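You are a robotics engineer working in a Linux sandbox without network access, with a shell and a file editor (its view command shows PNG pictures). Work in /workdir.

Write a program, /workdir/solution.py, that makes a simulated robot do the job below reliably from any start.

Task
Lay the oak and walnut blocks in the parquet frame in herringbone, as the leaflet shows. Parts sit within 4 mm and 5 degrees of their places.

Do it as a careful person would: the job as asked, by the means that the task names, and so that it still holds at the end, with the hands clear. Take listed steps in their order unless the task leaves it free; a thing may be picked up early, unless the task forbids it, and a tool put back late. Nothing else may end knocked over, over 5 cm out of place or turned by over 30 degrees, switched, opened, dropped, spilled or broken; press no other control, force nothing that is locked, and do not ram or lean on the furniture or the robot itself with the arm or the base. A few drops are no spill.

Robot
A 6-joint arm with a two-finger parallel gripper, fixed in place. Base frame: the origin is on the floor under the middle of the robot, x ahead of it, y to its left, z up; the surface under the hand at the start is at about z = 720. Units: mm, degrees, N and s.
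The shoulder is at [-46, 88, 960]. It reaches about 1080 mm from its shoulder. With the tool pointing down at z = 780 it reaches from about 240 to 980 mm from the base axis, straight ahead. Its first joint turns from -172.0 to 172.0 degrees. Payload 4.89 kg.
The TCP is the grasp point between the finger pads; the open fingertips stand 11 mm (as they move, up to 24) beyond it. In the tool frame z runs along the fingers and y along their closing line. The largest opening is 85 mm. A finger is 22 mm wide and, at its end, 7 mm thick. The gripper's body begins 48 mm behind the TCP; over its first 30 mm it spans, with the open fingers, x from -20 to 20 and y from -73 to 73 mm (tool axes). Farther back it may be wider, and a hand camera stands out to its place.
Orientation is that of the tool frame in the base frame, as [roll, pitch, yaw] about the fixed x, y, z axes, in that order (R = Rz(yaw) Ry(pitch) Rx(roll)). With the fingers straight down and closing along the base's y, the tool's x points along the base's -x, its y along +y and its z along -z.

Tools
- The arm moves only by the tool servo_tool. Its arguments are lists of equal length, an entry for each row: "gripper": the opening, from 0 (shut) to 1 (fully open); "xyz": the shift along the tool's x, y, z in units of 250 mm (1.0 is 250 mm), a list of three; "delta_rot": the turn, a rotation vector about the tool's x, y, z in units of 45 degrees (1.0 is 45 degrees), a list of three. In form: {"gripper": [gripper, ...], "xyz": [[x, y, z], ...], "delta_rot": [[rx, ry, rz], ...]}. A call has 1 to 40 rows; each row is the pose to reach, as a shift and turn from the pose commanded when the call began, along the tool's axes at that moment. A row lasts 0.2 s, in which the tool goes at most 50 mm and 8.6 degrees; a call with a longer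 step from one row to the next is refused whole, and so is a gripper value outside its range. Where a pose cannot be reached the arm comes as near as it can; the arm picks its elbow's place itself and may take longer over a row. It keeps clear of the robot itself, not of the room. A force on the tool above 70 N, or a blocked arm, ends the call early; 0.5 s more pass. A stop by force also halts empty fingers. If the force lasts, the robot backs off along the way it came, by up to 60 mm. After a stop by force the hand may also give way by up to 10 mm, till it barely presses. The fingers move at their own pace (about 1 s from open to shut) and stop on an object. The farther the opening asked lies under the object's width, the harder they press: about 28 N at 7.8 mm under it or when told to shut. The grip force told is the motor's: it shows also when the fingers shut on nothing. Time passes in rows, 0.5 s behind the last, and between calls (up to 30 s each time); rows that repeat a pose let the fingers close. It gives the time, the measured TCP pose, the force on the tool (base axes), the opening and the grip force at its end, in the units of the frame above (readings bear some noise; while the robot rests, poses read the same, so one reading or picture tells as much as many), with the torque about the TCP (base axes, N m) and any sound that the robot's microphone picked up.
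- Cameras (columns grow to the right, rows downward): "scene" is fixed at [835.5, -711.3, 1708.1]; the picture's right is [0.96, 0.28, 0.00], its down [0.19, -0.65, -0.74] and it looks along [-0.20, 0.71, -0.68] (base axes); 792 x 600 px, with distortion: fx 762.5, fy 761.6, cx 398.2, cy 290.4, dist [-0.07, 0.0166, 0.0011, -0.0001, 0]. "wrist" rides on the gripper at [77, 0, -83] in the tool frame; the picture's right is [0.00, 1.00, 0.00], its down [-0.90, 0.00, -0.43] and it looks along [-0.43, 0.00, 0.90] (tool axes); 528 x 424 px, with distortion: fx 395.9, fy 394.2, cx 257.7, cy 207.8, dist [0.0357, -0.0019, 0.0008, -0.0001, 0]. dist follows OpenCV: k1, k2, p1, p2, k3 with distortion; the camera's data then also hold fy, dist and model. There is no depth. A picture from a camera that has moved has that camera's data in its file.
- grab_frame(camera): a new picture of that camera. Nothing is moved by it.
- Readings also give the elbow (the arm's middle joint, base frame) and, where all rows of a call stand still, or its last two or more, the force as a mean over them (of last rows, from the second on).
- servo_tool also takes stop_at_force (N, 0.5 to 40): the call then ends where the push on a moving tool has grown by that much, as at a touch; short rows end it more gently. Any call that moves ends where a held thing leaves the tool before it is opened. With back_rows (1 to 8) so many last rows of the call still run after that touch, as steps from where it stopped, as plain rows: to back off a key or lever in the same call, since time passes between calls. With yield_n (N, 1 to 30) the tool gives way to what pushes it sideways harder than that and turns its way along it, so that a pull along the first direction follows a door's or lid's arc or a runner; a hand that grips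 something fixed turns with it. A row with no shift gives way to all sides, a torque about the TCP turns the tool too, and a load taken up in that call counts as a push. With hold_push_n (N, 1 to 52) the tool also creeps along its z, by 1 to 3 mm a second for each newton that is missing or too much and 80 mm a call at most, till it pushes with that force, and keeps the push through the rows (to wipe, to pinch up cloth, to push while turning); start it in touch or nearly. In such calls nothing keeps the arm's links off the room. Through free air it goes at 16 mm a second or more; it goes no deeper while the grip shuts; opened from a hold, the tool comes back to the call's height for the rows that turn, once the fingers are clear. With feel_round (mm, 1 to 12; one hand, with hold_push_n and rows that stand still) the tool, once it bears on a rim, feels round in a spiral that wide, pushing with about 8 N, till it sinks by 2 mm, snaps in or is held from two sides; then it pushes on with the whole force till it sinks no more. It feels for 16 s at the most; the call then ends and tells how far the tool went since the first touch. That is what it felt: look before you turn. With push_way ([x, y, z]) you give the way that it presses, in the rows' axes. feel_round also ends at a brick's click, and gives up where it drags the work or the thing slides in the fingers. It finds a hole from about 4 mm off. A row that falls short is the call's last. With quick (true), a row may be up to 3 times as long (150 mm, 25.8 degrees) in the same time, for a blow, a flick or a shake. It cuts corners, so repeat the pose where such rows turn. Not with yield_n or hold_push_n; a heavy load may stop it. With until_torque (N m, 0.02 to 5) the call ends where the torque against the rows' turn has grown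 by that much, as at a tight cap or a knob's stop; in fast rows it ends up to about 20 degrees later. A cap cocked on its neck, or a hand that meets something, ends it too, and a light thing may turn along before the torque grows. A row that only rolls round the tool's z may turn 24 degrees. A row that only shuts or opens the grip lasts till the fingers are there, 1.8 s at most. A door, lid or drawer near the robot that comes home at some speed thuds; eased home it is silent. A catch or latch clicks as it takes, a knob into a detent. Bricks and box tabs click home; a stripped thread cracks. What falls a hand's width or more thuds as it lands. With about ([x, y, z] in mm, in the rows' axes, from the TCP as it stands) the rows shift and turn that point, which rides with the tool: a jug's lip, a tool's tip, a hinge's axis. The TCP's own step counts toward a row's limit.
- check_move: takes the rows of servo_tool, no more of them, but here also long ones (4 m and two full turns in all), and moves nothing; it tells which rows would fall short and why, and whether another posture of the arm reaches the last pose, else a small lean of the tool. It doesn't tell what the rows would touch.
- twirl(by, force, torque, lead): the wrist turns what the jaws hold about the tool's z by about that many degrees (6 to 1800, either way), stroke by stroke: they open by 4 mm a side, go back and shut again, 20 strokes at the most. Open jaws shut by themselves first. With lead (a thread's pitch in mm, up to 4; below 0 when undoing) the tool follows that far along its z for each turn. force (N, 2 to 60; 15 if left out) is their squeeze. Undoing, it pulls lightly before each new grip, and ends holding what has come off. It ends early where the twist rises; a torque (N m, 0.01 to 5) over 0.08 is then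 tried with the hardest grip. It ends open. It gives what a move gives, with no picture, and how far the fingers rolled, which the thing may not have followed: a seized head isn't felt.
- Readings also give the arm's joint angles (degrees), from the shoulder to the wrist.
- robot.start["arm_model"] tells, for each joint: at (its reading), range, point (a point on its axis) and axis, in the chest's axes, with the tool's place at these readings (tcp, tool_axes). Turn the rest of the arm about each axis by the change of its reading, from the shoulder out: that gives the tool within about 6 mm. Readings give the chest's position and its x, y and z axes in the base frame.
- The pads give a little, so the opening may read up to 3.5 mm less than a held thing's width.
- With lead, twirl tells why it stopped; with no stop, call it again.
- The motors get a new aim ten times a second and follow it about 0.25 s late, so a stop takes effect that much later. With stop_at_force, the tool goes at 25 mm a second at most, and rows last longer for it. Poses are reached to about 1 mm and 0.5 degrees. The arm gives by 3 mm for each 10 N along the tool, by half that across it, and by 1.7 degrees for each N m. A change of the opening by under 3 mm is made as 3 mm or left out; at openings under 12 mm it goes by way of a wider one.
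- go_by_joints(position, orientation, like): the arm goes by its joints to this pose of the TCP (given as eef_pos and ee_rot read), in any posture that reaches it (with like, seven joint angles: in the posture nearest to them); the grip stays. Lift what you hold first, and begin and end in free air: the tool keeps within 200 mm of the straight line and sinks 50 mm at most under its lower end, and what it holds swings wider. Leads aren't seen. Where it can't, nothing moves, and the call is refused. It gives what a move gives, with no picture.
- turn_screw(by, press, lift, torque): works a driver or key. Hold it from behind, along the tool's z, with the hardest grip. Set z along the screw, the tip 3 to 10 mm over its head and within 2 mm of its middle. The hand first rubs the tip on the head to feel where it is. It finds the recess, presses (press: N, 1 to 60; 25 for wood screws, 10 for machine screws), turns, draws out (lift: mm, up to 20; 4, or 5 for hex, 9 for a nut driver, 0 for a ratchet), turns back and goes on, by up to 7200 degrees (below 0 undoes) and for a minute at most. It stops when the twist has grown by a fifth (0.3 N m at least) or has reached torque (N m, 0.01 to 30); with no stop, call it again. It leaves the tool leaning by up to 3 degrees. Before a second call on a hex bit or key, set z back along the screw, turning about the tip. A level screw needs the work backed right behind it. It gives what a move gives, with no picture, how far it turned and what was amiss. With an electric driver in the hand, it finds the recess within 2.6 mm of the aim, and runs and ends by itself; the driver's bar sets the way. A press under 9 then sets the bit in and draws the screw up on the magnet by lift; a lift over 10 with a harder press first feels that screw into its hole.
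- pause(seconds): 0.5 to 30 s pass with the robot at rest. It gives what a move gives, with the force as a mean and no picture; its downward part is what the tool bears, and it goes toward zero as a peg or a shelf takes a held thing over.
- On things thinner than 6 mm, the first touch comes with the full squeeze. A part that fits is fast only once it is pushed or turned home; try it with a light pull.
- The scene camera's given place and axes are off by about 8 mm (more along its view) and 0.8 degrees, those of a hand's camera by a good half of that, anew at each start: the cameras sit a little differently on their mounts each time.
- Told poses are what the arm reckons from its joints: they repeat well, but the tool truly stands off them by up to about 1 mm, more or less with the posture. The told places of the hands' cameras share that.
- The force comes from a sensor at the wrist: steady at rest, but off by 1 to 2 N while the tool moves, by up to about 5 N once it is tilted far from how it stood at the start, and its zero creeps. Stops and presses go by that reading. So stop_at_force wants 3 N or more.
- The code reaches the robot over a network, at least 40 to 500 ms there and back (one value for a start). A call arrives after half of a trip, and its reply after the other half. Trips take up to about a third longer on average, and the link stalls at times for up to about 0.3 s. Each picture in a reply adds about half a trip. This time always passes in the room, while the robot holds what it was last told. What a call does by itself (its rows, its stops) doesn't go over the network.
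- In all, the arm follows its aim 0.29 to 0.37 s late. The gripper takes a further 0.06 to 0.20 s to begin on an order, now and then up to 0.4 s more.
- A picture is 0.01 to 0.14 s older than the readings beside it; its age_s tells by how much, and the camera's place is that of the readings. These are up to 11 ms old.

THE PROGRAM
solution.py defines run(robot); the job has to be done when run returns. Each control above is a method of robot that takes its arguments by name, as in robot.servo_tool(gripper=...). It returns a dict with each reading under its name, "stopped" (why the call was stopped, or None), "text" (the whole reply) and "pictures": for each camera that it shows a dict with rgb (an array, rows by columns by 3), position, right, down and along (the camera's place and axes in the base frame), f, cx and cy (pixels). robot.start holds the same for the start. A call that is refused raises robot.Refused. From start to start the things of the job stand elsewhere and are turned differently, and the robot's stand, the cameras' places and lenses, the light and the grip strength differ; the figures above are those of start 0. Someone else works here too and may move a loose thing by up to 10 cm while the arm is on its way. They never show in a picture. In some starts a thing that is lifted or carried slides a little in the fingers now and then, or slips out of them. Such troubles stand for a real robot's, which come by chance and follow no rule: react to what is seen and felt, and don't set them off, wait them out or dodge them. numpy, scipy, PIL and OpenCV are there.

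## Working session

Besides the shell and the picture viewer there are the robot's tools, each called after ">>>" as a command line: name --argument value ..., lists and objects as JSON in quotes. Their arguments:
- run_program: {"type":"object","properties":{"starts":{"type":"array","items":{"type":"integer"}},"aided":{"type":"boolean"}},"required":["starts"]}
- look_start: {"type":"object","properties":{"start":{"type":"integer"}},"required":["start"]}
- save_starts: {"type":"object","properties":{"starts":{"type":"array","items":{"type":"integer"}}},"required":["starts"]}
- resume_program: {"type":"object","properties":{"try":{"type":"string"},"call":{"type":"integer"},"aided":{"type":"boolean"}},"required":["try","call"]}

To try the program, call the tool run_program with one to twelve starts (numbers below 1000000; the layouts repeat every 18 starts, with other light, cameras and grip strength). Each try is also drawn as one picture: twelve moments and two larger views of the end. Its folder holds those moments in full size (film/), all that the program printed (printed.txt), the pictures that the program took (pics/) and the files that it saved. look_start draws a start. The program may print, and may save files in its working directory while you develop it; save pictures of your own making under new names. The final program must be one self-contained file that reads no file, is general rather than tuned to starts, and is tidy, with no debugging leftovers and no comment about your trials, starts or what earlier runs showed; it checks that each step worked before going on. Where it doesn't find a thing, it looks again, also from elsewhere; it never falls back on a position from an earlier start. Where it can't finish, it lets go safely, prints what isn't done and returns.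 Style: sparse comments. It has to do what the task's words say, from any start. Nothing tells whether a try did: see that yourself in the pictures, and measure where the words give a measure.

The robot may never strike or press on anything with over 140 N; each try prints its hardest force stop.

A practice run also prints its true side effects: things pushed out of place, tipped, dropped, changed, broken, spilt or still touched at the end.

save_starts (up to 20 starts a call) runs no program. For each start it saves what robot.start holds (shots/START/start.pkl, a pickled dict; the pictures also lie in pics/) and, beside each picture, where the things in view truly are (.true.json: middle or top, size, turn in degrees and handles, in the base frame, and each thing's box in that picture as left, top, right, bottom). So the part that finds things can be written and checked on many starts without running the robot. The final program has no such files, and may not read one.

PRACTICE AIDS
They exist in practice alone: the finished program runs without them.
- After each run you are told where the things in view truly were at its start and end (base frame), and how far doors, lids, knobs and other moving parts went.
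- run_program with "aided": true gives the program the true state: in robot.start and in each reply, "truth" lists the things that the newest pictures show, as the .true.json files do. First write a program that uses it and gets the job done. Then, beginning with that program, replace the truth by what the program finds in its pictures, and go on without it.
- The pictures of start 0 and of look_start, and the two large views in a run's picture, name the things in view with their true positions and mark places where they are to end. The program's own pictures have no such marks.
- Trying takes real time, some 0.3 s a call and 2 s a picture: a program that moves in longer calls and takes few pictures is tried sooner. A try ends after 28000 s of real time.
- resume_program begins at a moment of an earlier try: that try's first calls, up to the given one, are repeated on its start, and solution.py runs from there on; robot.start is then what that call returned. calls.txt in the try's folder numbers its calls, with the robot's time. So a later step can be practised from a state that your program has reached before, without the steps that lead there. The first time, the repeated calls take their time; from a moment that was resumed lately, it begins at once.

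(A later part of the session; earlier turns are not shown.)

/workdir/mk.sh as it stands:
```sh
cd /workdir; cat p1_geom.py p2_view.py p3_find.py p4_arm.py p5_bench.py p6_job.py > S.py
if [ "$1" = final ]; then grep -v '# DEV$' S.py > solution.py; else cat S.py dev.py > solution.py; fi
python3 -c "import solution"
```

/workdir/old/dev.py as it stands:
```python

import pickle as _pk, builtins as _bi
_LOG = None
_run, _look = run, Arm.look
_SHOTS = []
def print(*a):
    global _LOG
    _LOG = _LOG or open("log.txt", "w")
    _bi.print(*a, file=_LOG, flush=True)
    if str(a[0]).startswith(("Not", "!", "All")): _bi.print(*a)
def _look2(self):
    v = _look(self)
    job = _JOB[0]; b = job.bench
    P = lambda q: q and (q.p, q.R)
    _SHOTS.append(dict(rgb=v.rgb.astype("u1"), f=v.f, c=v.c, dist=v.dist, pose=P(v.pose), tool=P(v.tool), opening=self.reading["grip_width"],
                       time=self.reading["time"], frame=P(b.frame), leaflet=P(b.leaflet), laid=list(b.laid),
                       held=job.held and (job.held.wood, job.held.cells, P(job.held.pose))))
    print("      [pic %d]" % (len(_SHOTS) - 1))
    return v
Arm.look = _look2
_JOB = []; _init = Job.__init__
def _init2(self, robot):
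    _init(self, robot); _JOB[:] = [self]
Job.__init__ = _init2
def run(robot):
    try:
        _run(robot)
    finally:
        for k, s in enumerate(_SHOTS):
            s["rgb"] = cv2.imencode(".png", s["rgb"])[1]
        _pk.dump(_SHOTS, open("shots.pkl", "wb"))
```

```bash
cd /workdir && ls && wc -l p*.py dev.py x1.py mk.sh
```

```text
S.py
base.py
collect.py
dev.py
ds.py
ed.py
fit0.py
lg.sh
lib0.py
mk.sh
old
p1_geom.py
p2_view.py
p3_find.py
p4_arm.py
p5_bench.py
p6_job.py
pics
rs.py
runs
shots
solution.py
start0
t1.py
t10.py
t11.py
t2.py
t3.py
t4.py
t5.py
t6.py
t7.pkl
t7.py
t7b.py
t8.py
t9.py
v
x1.py
  143 p1_geom.py
  118 p2_view.py
  382 p3_find.py
  134 p4_arm.py
  262 p5_bench.py
  525 p6_job.py
  105 dev.py
   23 x1.py
    3 mk.sh
 1695 total
```

```bash
cd /workdir && cat p1_geom.py p2_view.py
```

```text
"""Lays the oak and walnut blocks in the parquet frame, in the order of the leaflet."""
import copy
from collections import Counter, namedtuple

import cv2
import numpy as np
from scipy.spatial.transform import Rotation

UP = np.array([0.0, 0.0, 1.0])
TABLE = 720.0
CELL, THICK, BEVEL = 35.0, 20.0, 1.5

# The frame, about the middle of its floor: x to the right, y away from the label.
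INNER, OUTER, FRONT = 105.7, 119.4, 131.5
FLOOR, RIM = 20.0, 12.0
LABEL = (-45.2, 45.2, -127.5, -111.3)
LEAFLET_WIDTH, LEAFLET_HEIGHT, LEAFLET_SLOPE = 420.0, 305.0, 61.0

GRIP_DEPTH = 7.0    # shallow, so that the fingertips stay above the neighbouring blocks
GRIP_ROOM = 9.0     # by which the open fingers are wider than the block
TOUCH_OPENING = 14.0
CRUISE = 92.0       # the TCP's least height over the table while it travels
PLAYS = (4.5, 10.0, 18.0)   # a block comes down this far from its place and is then slid home

# wood, first column, first row (from the far left corner), length in cells
PATTERN = [
    ("oak", 0, 0, 2), ("oak", 0, 1, 1),
    ("walnut", 1, 1, 3), ("walnut", 2, 0, 3),
    ("walnut", 0, 2, 3), ("walnut", 3, 0, 2),
    ("walnut", 4, 0, 1), ("oak", 5, 0, 1),
    ("oak", 4, 1, 2), ("oak", 3, 2, 3),
    ("oak", 2, 3, 3), ("oak", 1, 4, 3),
    ("oak", 0, 5, 3), ("walnut", 3, 5, 1),
    ("walnut", 4, 4, 2), ("walnut", 5, 3, 3),
]


# ---------------------------------------------------------------- geometry

def turn(axis, degrees):
    return Rotation.from_euler(axis, degrees, degrees=True).as_matrix()


def spin(vector):
    return Rotation.from_rotvec(vector, degrees=True).as_matrix()


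def way(degrees):
    return np.array([np.cos(np.radians(degrees)), np.sin(np.radians(degrees)), 0.0])


def bearing(v):
    return float(np.degrees(np.arctan2(v[1], v[0])))


def wrap(degrees, period=360.0):
    return (degrees + period / 2) % period - period / 2


def flat(v):
    return float(np.hypot(v[0], v[1]))


def at_height(p, z):
    return np.array([p[0], p[1], z])


def tool_axes(heading, lean=0.0):
    """Fingers down, the camera looking toward the heading, the tips leaning that way."""
    return turn("z", heading) @ turn("y", -lean) @ np.diag([-1.0, 1.0, -1.0])


def tip_length(opening):
    """How far the fingertips stand beyond the TCP."""
    return float(np.interp(opening, [0, 20, 35, 42, 50, 60, 85],
                           [24.2, 24.4, 23.4, 22.5, 21.3, 19.1, 11.5]))


def rectangle(x0, x1, y0, y1, z=0.0):
    return np.array([[x0, y0, z], [x1, y0, z], [x1, y1, z], [x0, y1, z]], float)


def box_corners(x0, x1, y0, y1, z0, z1):
    return np.vstack([rectangle(x0, x1, y0, y1, z0), rectangle(x0, x1, y0, y1, z1)])


BOX_EDGES = np.array([(k + z, (k + 1) % 4 + z) for k in range(4) for z in (0, 4)] + [(k, k + 4) for k in range(4)])
# Points within a box, as weights of its corners.
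INNER_POINTS = np.array([np.tile([(1 - u) * (1 - v), u * (1 - v), u * v, (1 - u) * v], 2) / 2
                         for u in (0.2, 0.4, 0.6, 0.8) for v in (0.3, 0.7)])


def footprint(points):
    return cv2.convexHull(np.asarray(points)[:, :2].astype(np.float32))[:, 0].astype(float)


def gap(a, b):
    """Room between two convex outlines seen from above; below zero where they overlap."""
    a, b = a[:, :2], b[:, :2]
    sides = np.vstack([np.roll(a, 1, 0) - a, np.roll(b, 1, 0) - b])
    sides = sides[np.hypot(*sides.T) > 1e-6]
    normals = sides[:, ::-1] * [1, -1] / np.hypot(*sides.T)[:, None]
    pa, pb = a @ normals.T, b @ normals.T
    return float(np.maximum(pa.min(0) - pb.max(0), pb.min(0) - pa.max(0)).max())


class Pose:
    def __init__(self, p, R):
        self.p, self.R = np.array(p, float), np.array(R, float)

    def __mul__(self, other):
        return Pose(self.p + self.R @ other.p, self.R @ other.R)

    def inverse(self):
        return Pose(-self.R.T @ self.p, self.R.T)

    def world(self, points):
        return np.asarray(points, float) @ self.R.T + self.p

    def local(self, points):
        return (np.asarray(points, float) - self.p) @ self.R

    def nudged(self, d):
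        """Shifted by d[:3] and turned by d[3:], in its own axes."""
        return self * Pose(d[:3], spin(d[3:]))

    @property
    def yaw(self):
        return bearing(self.R[:, 0])


def level(p, yaw):
    return Pose(p, turn("z", yaw))


def tool_pose(reading):
    return Pose(reading["eef_pos"], turn("xyz", reading["ee_rot"]))


def camera_pose(picture):
    u, _, vt = np.linalg.svd(np.array([picture[k] for k in ("right", "down", "along")]).T)
    return Pose(picture["position"], u @ vt)


# ---------------------------------------------------------------- pictures

class View:
    """A picture with its lens and place."""

    def __init__(self, picture, pose, tool=None, opening=None):
        self.rgb = np.asarray(picture["rgb"], np.float32)
        self.f = np.array([picture["f"], picture.get("fy", picture["f"])], float)
        self.c = np.array([picture["cx"], picture["cy"]], float)
        self.dist = np.array(picture.get("dist", np.zeros(5)), float)
        self.pose, self.tool = pose, tool
        self.free = np.zeros(self.rgb.shape[:2], np.float32)
        self.free[2:-2, 2:-2] = 1
        if tool is not None:
            self.hide_fingers(opening)
        self.colour = self.table_relative_colour()

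    def pixels(self, points):
        return self.project(self.pose.local(points))

    def project(self, q):
        depth = np.maximum(q[..., 2], 1.0)
        x, y = np.clip(q[..., 0] / depth, -1.4, 1.4), np.clip(q[..., 1] / depth, -1.4, 1.4)
        k1, k2, p1, p2, k3 = self.dist[:5]
        r = x * x + y * y
        s = 1 + r * (k1 + r * (k2 + r * k3))
        return np.stack([x * s + 2 * p1 * x * y + p2 * (r + 2 * x * x),
                         y * s + p1 * (r + 2 * y * y) + 2 * p2 * x * y], -1) * self.f + self.c

    def outline(self, points, grow=0):
        mask = np.zeros(self.free.shape, np.uint8)
        cv2.fillConvexPoly(mask, cv2.convexHull(self.pixels(points).round().astype(np.int32)), 1)
        if grow:
            mask = cv2.dilate(mask, np.ones((2 * grow + 1, 2 * grow + 1), np.uint8))
        return mask > 0

    def hide(self, points, grow=3):
        self.free[self.outline(points, grow)] = 0

    def without(self, things):
        """The same picture with these boxes left out."""
        view = copy.copy(self)
        view.free = self.free.copy()
        for corners in things:
            view.hide(corners, 2)
        return view

    def hide_fingers(self, opening):
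        tip, y = tip_length(opening), opening / 2
        for side in (-1, 1):
            pad = box_corners(-12, 12, side * y, side * (y + 8), tip - 40, tip + 1)
            back = box_corners(-9, 9, side * (y + 4), side * (y + 16), tip - 50, tip - 10)
            link = np.vstack([rectangle(-16, 16, side * (y + 2), side * (y + 24), tip - 42),
                              rectangle(-19, 19, side * 15, side * 75, -48)])
            for part in (pad, back, link):
                self.hide(self.tool.world(part))

    def table_relative_colour(self):
        """Logs of red over green and of green over blue, zero on the grey table."""
        logs = np.log(cv2.GaussianBlur(self.rgb, (0, 0), 1.0) + 12)
        colour = logs[..., :2] - logs[..., 1:]
        some = colour[::4, ::4][(self.free[::4, ::4] > 0) & (logs[::4, ::4, 1] > 3.9)]
        grey = some[np.abs(some).max(1) < 0.16]
        if len(grey) > 200:
            grey = grey[grey.sum(1) <= np.percentile(grey.sum(1), 60)]
            colour -= np.median(grey, 0)
        return colour

    def sample(self, image, pixels):
        pixels = np.asarray(pixels, np.float32)
        pixels = pixels[None] if pixels.ndim == 2 else pixels
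        return cv2.remap(image, pixels[..., 0], pixels[..., 1], cv2.INTER_LINEAR)

    def at(self, image, points):
        values = self.sample(image, self.pixels(points))
        return values[0] if np.ndim(points) == 2 else values

    def sees(self, points):
        return self.at(self.free, points) > 0.99

    def wood(self):
        """From 0 on the table to 1 on wood."""
        red, yellow = self.colour[..., 0], self.colour[..., 1]
        return np.clip((red + 0.15 * yellow - 0.05) / 0.12, 0, 1)


def grid(pose, half_x, half_y, step):
    x, y = np.meshgrid(np.arange(-half_x, half_x + step / 2, step),
                       np.arange(-half_y, half_y + step / 2, step))
    return pose.world(np.stack([x, y, np.zeros_like(x)], -1))


def spot_frame(view, around, reach):
    """The frame's rough pose: a wooden square in a dark border, with a label on one side."""
    step, half = 3.0, 135.0
    points = grid(level(around + RIM / 2 * UP, 0), reach + half * 1.5, reach + half * 1.5, step)
    free = view.at(view.free, points)
    light = np.log(view.at(view.rgb[..., 0].copy(), points) + 12)
    warm = np.clip(view.at(view.colour, points).sum(-1) / 0.3, 0, 1)
    light = np.clip(light - cv2.blur(light * free, (61, 61)) / (cv2.blur(free, (61, 61)) + 1e-3), -0.5, 0.5)
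    image = ((warm - 0.5 + light) * free).astype(np.float32)
    best = (-np.inf,)
    for yaw in np.arange(0, 90, 3.0):
        edge = np.abs(grid(level(np.zeros(3), -yaw), 171, 171, step)[..., :2]).max(-1)
        inside, near, rail = edge < INNER - 2, np.abs(edge - INNER + 9) < 7, np.abs(edge - INNER - 7) < 6
        kernel = (inside / inside.sum() + near / near.sum()) / 2 - rail / rail.sum()
        score = cv2.filter2D(image, -1, kernel.astype(np.float32), borderType=cv2.BORDER_CONSTANT)
        spot = np.unravel_index(score.argmax(), score.shape)
        if score[spot] > best[0]:
            best = (score[spot], at_height(points[spot], around[2]), yaw)
    score, middle, yaw = best
    plate = grid(level([0, (LABEL[2] + LABEL[3]) / 2, RIM], 0), 38, 6, 2.0)
    poses = [level(middle, yaw + 90 * k) for k in range(4)]
    yellow = [np.mean(view.at(view.colour, p.world(plate))[..., 1] * view.sees(p.world(plate))) for p in poses]
    order = np.argsort(yellow)
    return poses[order[-1]], float(score), float(yellow[order[-1]] - yellow[order[-2]])
```

```bash
cd /workdir && cat p3_find.py
```

```text
def search(score, spread, count=3000):
    """The unknowns, within their spread about zero, that score best."""
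    random = np.random.default_rng(0)
    spread = np.asarray(spread, float)
    tries = random.uniform(-1, 1, (count, len(spread))) * spread
    tries[:count // 3] /= 3
    for size in (0.1, 0.04, 0.015):
        best = tries[np.argsort(score(tries))[-20:]]
        tries = np.repeat(best, 25, 0)
        tries = np.vstack([best, tries + random.normal(size=tries.shape) * spread * size])
    scores = score(tries)
    return tries[scores.argmax()], float(scores.max())


def trace_edges(view, edges, place, x, offsets):
    """Contrast across the expected edges, and how each unknown shifts them in the picture."""
    pose, points, tangents, signs = place(x), [], [], []
    for a, b, sign in edges:
        ends = view.project(pose.world([a, b]))
        count = int(np.clip(np.linalg.norm(ends[1] - ends[0]) / 9, 2, 30))
        points += list(a + np.outer(0.06 + 0.88 * (np.arange(count) + 0.5) / count, b - a))
        tangents += [(b - a) / np.linalg.norm(b - a)] * count
        signs += [sign] * count
    points, signs = np.array(points), np.array(signs)
    pixels = view.project(pose.world(points))
    along = view.project(pose.world(points + tangents)) - pixels
    along /= np.linalg.norm(along, axis=1)[:, None] + 1e-9
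    across = along[:, ::-1] * [1, -1]
    shifts = np.array([((view.project(place(x + d).world(points)) - pixels) * across).sum(1) / 0.01
                       for d in np.eye(len(x)) * 0.01]).T
    comb = pixels[:, None] + np.r_[offsets[0] - 1, offsets[0] - 0.5, offsets, offsets[-1] + 0.5,
                                   offsets[-1] + 1][None, :, None] * across[:, None]
    profile = np.mean([view.sample(view.rgb, comb + k * along[:, None]) for k in range(-3, 4)], 0)
    step = (profile[:, 4:] - profile[:, :-4]) / (profile.mean((1, 2))[:, None, None] + 40)
    grey = step.mean(2)
    tint = np.linalg.norm(step - grey[..., None], axis=2)
    contrast = np.where(signs[:, None] > 0, np.maximum(step[..., :2].mean(2), 0), np.hypot(grey, 1.3 * tint))
    free = view.sample(view.free, comb[:, 2:-2]) > 0.99
    seen = free[:, np.abs(offsets) <= 2].all(1)
    return (contrast * free)[seen], shifts[seen]


def fit_edges(sights, spread, reach):
    """Lays known edges on pictures.

    A sight is (view, edges, place): place(x) is the thing's pose in the camera for unknowns x.
    Gives x and the share of the edges that is found there.
    """
    spread = np.asarray(spread, float)
    x = np.zeros(len(spread))
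    for radius in (reach, 4, 3):
        offsets = np.arange(-radius, radius + 0.1, 0.5)
        contrast, shifts = map(np.vstack, zip(*(trace_edges(*s, x, offsets) for s in sights)))
        rows = np.arange(len(contrast))
        if len(rows) < 6:
            return x, 0.0
        if radius > 4:
            strength = cv2.GaussianBlur(contrast / (contrast + 0.1), (7, 1), 1.5)
            strength = np.pad(strength, ((0, 0), (1, 1)), constant_values=np.median(strength))

            def score(tries):
                column = np.clip(np.rint(2 * (tries @ shifts.T + radius)) + 1, 0, len(offsets) + 1)
                return strength[rows, column.astype(int)].mean(1) - 0.01 * ((tries / spread) ** 2).mean(1)

            x = search(score, spread)[0]
            continue
        peak = np.clip((contrast * np.exp(-(offsets / radius) ** 2)).argmax(1), 1, len(offsets) - 2)
        low, top, high = (contrast[rows, peak + k] for k in (-1, 0, 1))
        found = offsets[peak] + np.clip(0.25 * (high - low) / np.maximum(2 * top - low - high, 1e-4), -0.6, 0.6)
        clear = np.clip((top - 0.025) / 0.06, 0, 1)
        d = np.zeros(len(x))
        for scale in (2.0, 1.0, 0.7, 0.7):
            weight = clear / (1 + ((found - shifts @ d) / scale) ** 2)
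            normal = shifts.T @ (shifts * weight[:, None]) + np.diag(spread ** -2)
            d = np.linalg.solve(normal, shifts.T @ (weight * found) - x / spread ** 2)
        x = x + d
    share = float(np.mean((np.abs(found - shifts @ d) < 1.3) * clear))
    return x, share


def frame_edges(frame, eye):
    """The frame's edges that stand out when seen from there; 1 marks dark to light going inward."""
    eye, edges = frame.local(eye), []
    floor = rectangle(-INNER, INNER, -INNER, INNER)
    outer = rectangle(-OUTER, OUTER, -FRONT, OUTER, RIM)
    label = rectangle(*LABEL, RIM + 0.7)
    for k in range(4):
        inward = way(90 * k + 90)
        lift = 0 if (eye - floor[k]) @ inward > 0 else (RIM - 0.5) * UP
        edges.append((floor[k] + lift, floor[(k + 1) % 4] + lift, 1))
        edges.append((label[k], label[(k + 1) % 4], 1))
        if (eye - outer[k]) @ inward > 0:
            edges.append((outer[k], outer[(k + 1) % 4], 0))
    return edges


def slid(pose, x):
    return pose.nudged([x[0], x[1], 0, 0, 0, x[2]])


def fit_frame(views, frame, spread):
    sights = [(v, frame_edges(frame, v.pose.p), lambda x, v=v: v.pose.inverse() * slid(frame, x))
              for v in views]
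    x, share = fit_edges(sights, spread, 12)
    return slid(frame, x), share


def calibrate(views, frame, mount):
    """The frame's pose and the camera's true mount, from views with the hand turned different ways."""
    rough = [spot_frame(v, frame.p, 60)[0] for v in views]
    system = np.vstack([np.c_[np.eye(2), -v.tool.R[:2, :2]] for v in views])
    x = np.linalg.lstsq(system, np.concatenate([r.p[:2] for r in rough]), rcond=None)[0]
    frame = level([x[0], x[1], frame.p[2]], frame.yaw + np.median([wrap(r.yaw - frame.yaw, 90) for r in rough]))
    mount = Pose(mount.p + [x[2], x[3], 0], mount.R)
    for spread, reach in (([4, 4, 7, 0.8, 0.8, 0.8, 3, 3, 2], 14), ([2, 2, 2, 0.4, 0.4, 0.4, 1, 1, 0.4], 5)):
        sights = [(v, frame_edges(frame, (v.tool * mount).p),
                   lambda x, v=v: (v.tool * mount.nudged(x[:6])).inverse() * slid(frame, x[6:]))
                  for v in views]
        x, share = fit_edges(sights, spread, reach)
        frame, mount = slid(frame, x[6:]), mount.nudged(x[:6])
    return frame, mount, share


class Block:
    """A block's own x runs along its length, its z through its thickness."""

    def __init__(self, wood, cells, pose, share=0.0):
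        self.wood, self.cells, self.pose, self.share = wood, cells, pose, share
        self.kind = (wood, cells)
        self.half = np.array([cells * CELL, CELL, THICK]) / 2

    def __repr__(self):
        return f"{('square', 'short', 'long')[self.cells - 1]} {self.wood} block"

    def placed(self, pose):
        return Block(self.wood, self.cells, pose, self.share)

    @property
    def tilt(self):
        return float(np.degrees(np.arccos(min(1.0, abs(self.pose.R[2, 2])))))

    @property
    def lie(self):
        """The bearing of its length, or of its width if it stands on end."""
        steep = np.abs(self.pose.R[2])
        return bearing(self.pose.R[:, int(steep[0] > (0.8 if self.cells > 1 else steep[1] + 0.05))])

    @property
    def bottom(self):
        return float(self.corners()[:, 2].min())

    @property
    def top(self):
        """The point of its surface above its middle."""
        return self.pose.p + (self.half / (np.abs(self.pose.R[2]) + 1e-9)).min() * UP

    def corners(self, margin=0.0):
        x, y, z = self.half + margin
        return self.pose.world(box_corners(-x, x, -y, y, -z, z))

    def footprint(self):
        return footprint(self.corners())

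    def wires(self, count):
        """Points along all its edges."""
        corners = self.corners()
        return np.linspace(corners[BOX_EDGES[:, 0]], corners[BOX_EDGES[:, 1]], count).reshape(-1, 3)

    def edges(self, eye):
        """The bevelled edges as they show from there."""
        eye, edges = self.pose.local(eye), []
        for axis in range(3):
            pair = [(axis + 1) % 3, (axis + 2) % 3]
            for side in np.array([(1, 1), (1, -1), (-1, 1), (-1, -1)]):
                facing = side * eye[pair] - self.half[pair]
                if facing.max() > 0.08 * np.linalg.norm(eye):
                    inset = np.full(2, 0.5) if facing.min() > 0 else np.eye(2)[np.abs(facing).argmax()]
                    a, along = np.zeros(3), np.eye(3)[axis] * (self.half - BEVEL)
                    a[pair] = side * (self.half[pair] - 0.1 - BEVEL * inset)
                    edges.append((a - along, a + along, 0))
        return edges

    def fitted(self, views, spread, reach):
        """The block as its edges show it; spread is how far each of its six freedoms may be off."""
        sights = [(v, self.edges(v.pose.p), lambda x, v=v: v.pose.inverse() * self.pose.nudged(x))
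                  for v in views]
        x, share = fit_edges(sights, np.maximum(spread, 1e-3), reach)
        return Block(self.wood, self.cells, self.pose.nudged(x), share)

    def contrasts(self, view, edges):
        """How clearly each of these edges shows; nan where it is hidden."""
        place = view.pose.inverse() * self.pose
        reach = round(max(3, 1.7 * view.f[0] / np.linalg.norm(place.p)))
        offsets = np.arange(-reach, reach + 1) / 2
        traces = [trace_edges(view, [edge], lambda x: place, np.zeros(1), offsets)[0] for edge in edges]
        return np.array([np.median(t.max(1)) if len(t) > 1 else np.nan for t in traces])

    def support(self, views):
        """The share of its edges that the pictures bear out, the short ones counting for less."""
        clear, weights = [], []
        for view in views:
            edges = self.edges(view.pose.p)
            clear += list(np.clip((self.contrasts(view, edges) - 0.03) / 0.06, 0, 1))
            weights += [min(CELL, np.linalg.norm(a - b)) ** 2 for a, b, _ in edges]
        weights = np.where(np.isnan(clear), 0, weights)
        return float(np.nan_to_num(clear) @ weights / (weights.sum() + 100))

    def whole_in(self, view):
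        """Whether the picture shows its face with all four edges."""
        edges = [e for e in self.edges(view.pose.p) if min(e[0][2], e[1][2]) > 0]
        return (self.share > 0.6 and len(edges) == 4 and bool((self.contrasts(view, edges) > 0.05).all())
                and self.support([view]) > 0.92)

    def wood_in(self, view):
        face = grid(self.pose, self.half[0] - 5, self.half[1] - 5, 4.0).reshape(-1, 3)
        red, yellow = np.median(view.at(view.colour, face), 0)
        return "oak" if yellow > 0.9 * red else "walnut"

    def grain_in(self, view):
        """The bearing of the grain on its face."""
        face = grid(self.pose.nudged([0, 0, THICK / 2, 0, 0, 0]), 14, 14, 0.4)
        light, streaks = view.at(np.log(view.rgb.mean(2) + 12), face), []
        for image in (light, light.T):
            steps = np.median(np.diff(cv2.GaussianBlur(image, (0, 0), sigmaX=6, sigmaY=1.5), axis=0), 1)
            streaks.append(np.abs(steps - cv2.GaussianBlur(steps[None], (0, 0), 10)[0]).mean())
        return self.pose.yaw + (90 if self.cells == 1 and streaks[1] > streaks[0] else 0)


def find_blocks(view, table):
    """The blocks that lie flat on the table and are wholly in view, and where else wood shows."""
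    wood, step = view.wood(), 1.5
    middle = view.pose.p + view.pose.R[:, 2] * (table - view.pose.p[2]) / view.pose.R[2, 2]
    size = min(450.0, 1.3 * (view.pose.p[2] - table))
    points = grid(level(middle, 0), size, size, step)
    # Only where a block stands is there wood in the picture at every height.
    solid = np.min([view.at(wood, points + z * UP) for z in (2, 10, 19)], 0)
    solid *= view.at(view.free, points + 19 * UP)
    mask = cv2.morphologyEx((solid > 0.5).astype(np.uint8), cv2.MORPH_OPEN, np.ones((5, 5), np.uint8))
    blocks, patches = [], []
    for contour in cv2.findContours(mask, cv2.RETR_EXTERNAL, cv2.CHAIN_APPROX_NONE)[0]:
        (u, v), (length, width), yaw = cv2.minAreaRect(contour)
        if length < width:
            length, width, yaw = width, length, yaw + 90
        if cv2.contourArea(contour) * step ** 2 < 500:
            continue
        pose = level(points[0, 0] + [u * step, v * step, THICK / 2], yaw)
        if width * step < 60 and length * step < 135:
            cells = int(np.clip(round(length * step / CELL - 0.1), 1, 3))
            block = Block(None, cells, pose).fitted([view], [5, 5, 0, 0, 0, 24 / cells], 14)
            if block.whole_in(view):
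                blocks.append(Block(block.wood_in(view), cells, block.pose, block.share))
                continue
        patches.append(pose.p)
    return blocks, patches


def edge_maps(view, wood):
    """For eight directions, how near each pixel is to such an edge; and how like the wood's face it is."""
    light = np.log(cv2.GaussianBlur(view.rgb, (0, 0), 1.2) + 30)
    gy, gx = np.gradient(light, axis=(0, 1))
    double = ((gx + 1j * gy) ** 2).mean(2)
    strength = np.sqrt(np.abs(double)) * view.free
    ridge = strength > 1.15 * cv2.blur(strength, (7, 7))
    clear = np.clip((strength - 0.008) / 0.02, 0, 1) * ridge
    maps = np.empty((2, 8) + clear.shape, np.float32)
    for k in range(8):
        along = np.clip(-np.cos(np.angle(double) - k * np.pi / 4) * 1.6 - 0.4, 0, 1)
        for j, size in enumerate((11, 3)):
            near = cv2.dilate((clear * along).astype(np.float32), np.ones((size, size), np.uint8))
            maps[j, k] = np.where(view.free > 0, cv2.GaussianBlur(near, (0, 0), size / 3), 0.35)
    oak = np.clip((view.colour[..., 1] - 0.9 * view.colour[..., 0]) / 0.08 + 0.5, 0, 1)
    plain = 1 - np.clip(4 * cv2.blur(clear.astype(np.float32), (9, 9)), 0, 1)
    return maps, np.where(view.free > 0, view.wood() * (oak if wood == "oak" else 1 - oak) * plain, 0.35)


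def box_scores(view, edges, face, block, p, R):
    """How well the block shows at each of many poses."""
    def spots(pixels):
        return tuple(np.clip(pixels[..., k].round().astype(int), 0, face.shape[1 - k] - 1) for k in (1, 0))

    corners = block.corners()
    pixels = view.pixels(p[:, None] + corners @ R.transpose(0, 2, 1)).astype(np.float32)
    eye = ((view.pose.p - p)[:, None] @ R)[:, 0]
    outward = np.sign(corners[BOX_EDGES].sum(1))
    visible = (eye[:, None] * outward - block.half).max(2) > 15
    a, d = pixels[:, BOX_EDGES[:, 0]], pixels[:, BOX_EDGES[:, 1]] - pixels[:, BOX_EDGES[:, 0]]
    direction = np.rint(np.arctan2(d[..., 1], d[..., 0]) * 8 / np.pi).astype(int) % 8
    found = np.mean([edges[(direction, *spots(a + k * d))] for k in (0.14, 0.38, 0.62, 0.86)], 0)
    weight = visible * np.sqrt(np.hypot(d[..., 0], d[..., 1]))
    inner = np.einsum("kc,ncj->nkj", INNER_POINTS, pixels)
    return (found * weight).sum(1) / (weight.sum(1) + 1e-6) + 0.4 * face[spots(inner)].mean(1)


def find_stray(views, kind, around, solids, table):
    """The likeliest block, in any attitude, that rests on the known things near a point."""
    block, random, reach = Block(*kind, level(np.zeros(3), 0)), np.random.default_rng(0), 115
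    size, origin = 2 * reach + 160, around[:2] - reach - 80
    heights = np.full((size, size), table, np.float32)
    for outline, top in sorted(solids, key=lambda solid: solid[1]):
        cv2.fillConvexPoly(heights, (outline - origin).round().astype(np.int32), float(top))
    heights = cv2.erode(heights, np.ones((5, 5), np.uint8))
    core = np.array([[x, 0, z] for x in np.linspace(-0.6, 0.6, block.cells + 1) for z in (-1, 1)]) * block.half
    skin = np.vstack([np.unique(block.wires(2 + 2 * block.cells), axis=0), core])
    maps = [edge_maps(v, kind[0]) for v in views]

    def resting(tries):
        R = Rotation.from_euler("xyz", tries[:, 3:], degrees=True).as_matrix()
        points = skin @ R.transpose(0, 2, 1)
        x, y = np.clip(points[..., :2] + tries[:, None, :2] - origin, 0, size - 1).astype(int).transpose(2, 0, 1)
        return np.c_[tries[:, :2], np.maximum(tries[:, 2], (heights[y, x] - points[..., 2]).max(1))], R

    def score(tries, sharp):
        poses = [resting(part) for part in np.array_split(tries, len(tries) // 10000 + 1)]
        return np.concatenate([np.mean([box_scores(v, edges[sharp], face, block, *pose)
                                        for v, (edges, face) in zip(views, maps)], 0) for pose in poses])

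    def leaders(tries, scores, count):
        """The best ones, unlike each other."""
        order = np.argsort(-scores)
        cells = np.rint(tries[order][:, [0, 1, 3, 5]] / [16, 16, 45, 30])
        return tries[order[np.sort(np.unique(cells, axis=0, return_index=True)[1])[:count]]]

    count = 150000
    tries = random.uniform(-1, 1, (count, 6)) * [reach, reach, 0, 90, 0, 90] + [*around[:2], table, 0, 0, 0]
    tries[:, 3] *= random.choice([0, 0.4, 1], count)
    tries[:, 4] = random.normal(size=count) * random.choice([0, 20], count)
    tries[:count // 6, 3:5] = 90, 0
    tries[:count // 40, 3:5] = 0, 90
    scores = score(tries, 0)
    for keep, scale, sharp in ((600, 1.0, 0), (300, 0.7, 0), (120, 0.5, 1), (60, 0.3, 1), (30, 0.15, 1), (20, 0.1, 1)):
        best = leaders(tries, scores, keep)
        best[:, 2] = resting(best)[0][:, 2]
        tries = np.repeat(best, 90, 0)
        tries = np.vstack([best, tries + random.normal(size=tries.shape) * [5, 5, 6, 16, 10, 8] * scale])
        scores = score(tries, sharp)
    finds = [block.placed(Pose(p, R)).fitted(views, [1.5, 1.5, 1.5, 4, 3, 3], 6)
             for p, R in zip(*resting(leaders(tries, scores, 5)))]
    best = max(finds, key=lambda b: b.support(views))
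    print("  stray", best, best.pose.p.round(1), round(best.tilt), round(best.lie), round(best.support(views), 2), round(scores.max(), 2))  # DEV
    best.share = best.support(views)
    return best if best.pose.R[2, 2] > 0 else best.placed(best.pose.nudged([0, 0, 0, 180, 0, 0]))


def border_strength(views, frame, inside, outside, tries):
    """How much the pictures differ between pairs of points, for each x, y, yaw of the pairs."""
    c, s = np.cos(np.radians(tries[:, 2:])), np.sin(np.radians(tries[:, 2:]))
    total, count = 0.0, 0.0
    for view in views:
        light = np.log(cv2.GaussianBlur(view.rgb.mean(2), (0, 0), 1.2) + 10)
        pair = [view.pixels(frame.world(np.stack([tries[:, :1] + c * q[:, 0] - s * q[:, 1],
                                                  tries[:, 1:2] + s * q[:, 0] + c * q[:, 1],
                                                  0 * c + q[:, 2]], -1))) for q in (inside, outside)]
        seen = (view.sample(view.free, pair[0]) > 0.99) & (view.sample(view.free, pair[1]) > 0.99)
        change = view.sample(light, pair[0]) - view.sample(light, pair[1])
        total = total + np.clip(change, -0.1, 0.3) * seen
        count = count + seen
    return (total / (count + 0.3)).mean(1)


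def find_leaflet(views, frame):
    """The middle of the leaflet's lower edge, which stands behind the frame."""
    half, rise = LEAFLET_WIDTH / 2, turn("x", LEAFLET_SLOPE)

    def border(m):
        return np.array([[x, m, 0] for x in np.linspace(15 - half, half - 15, 20)]
                        + [[side * (half - m), y, 0] for side in (-1, 1) for y in range(10, 130, 15)]) @ rise.T

    expected = np.array([0, 250, 0])
    x, strength = search(lambda tries: border_strength(
        views, frame, border(4) - FLOOR * UP, border(-4) - FLOOR * UP, tries + expected), [160, 120, 28], 12000)
    return slid(frame, x + expected).nudged([0, 0, -FLOOR, 0, 0, 0]), strength


def find_wall(views, frame):
    """The table's left end, where a light wall begins; its x points over the table."""
    line = np.array([[0, y, -FLOOR] for y in range(-160, 300, 20)], float)
    expected = np.array([-560, 0, 0])
    x, strength = search(lambda tries: border_strength(
        views, frame, line - [8, 0, 0], line + [8, 0, 0], tries + expected), [220, 0.01, 20])
    return slid(frame, x + expected), strength
```

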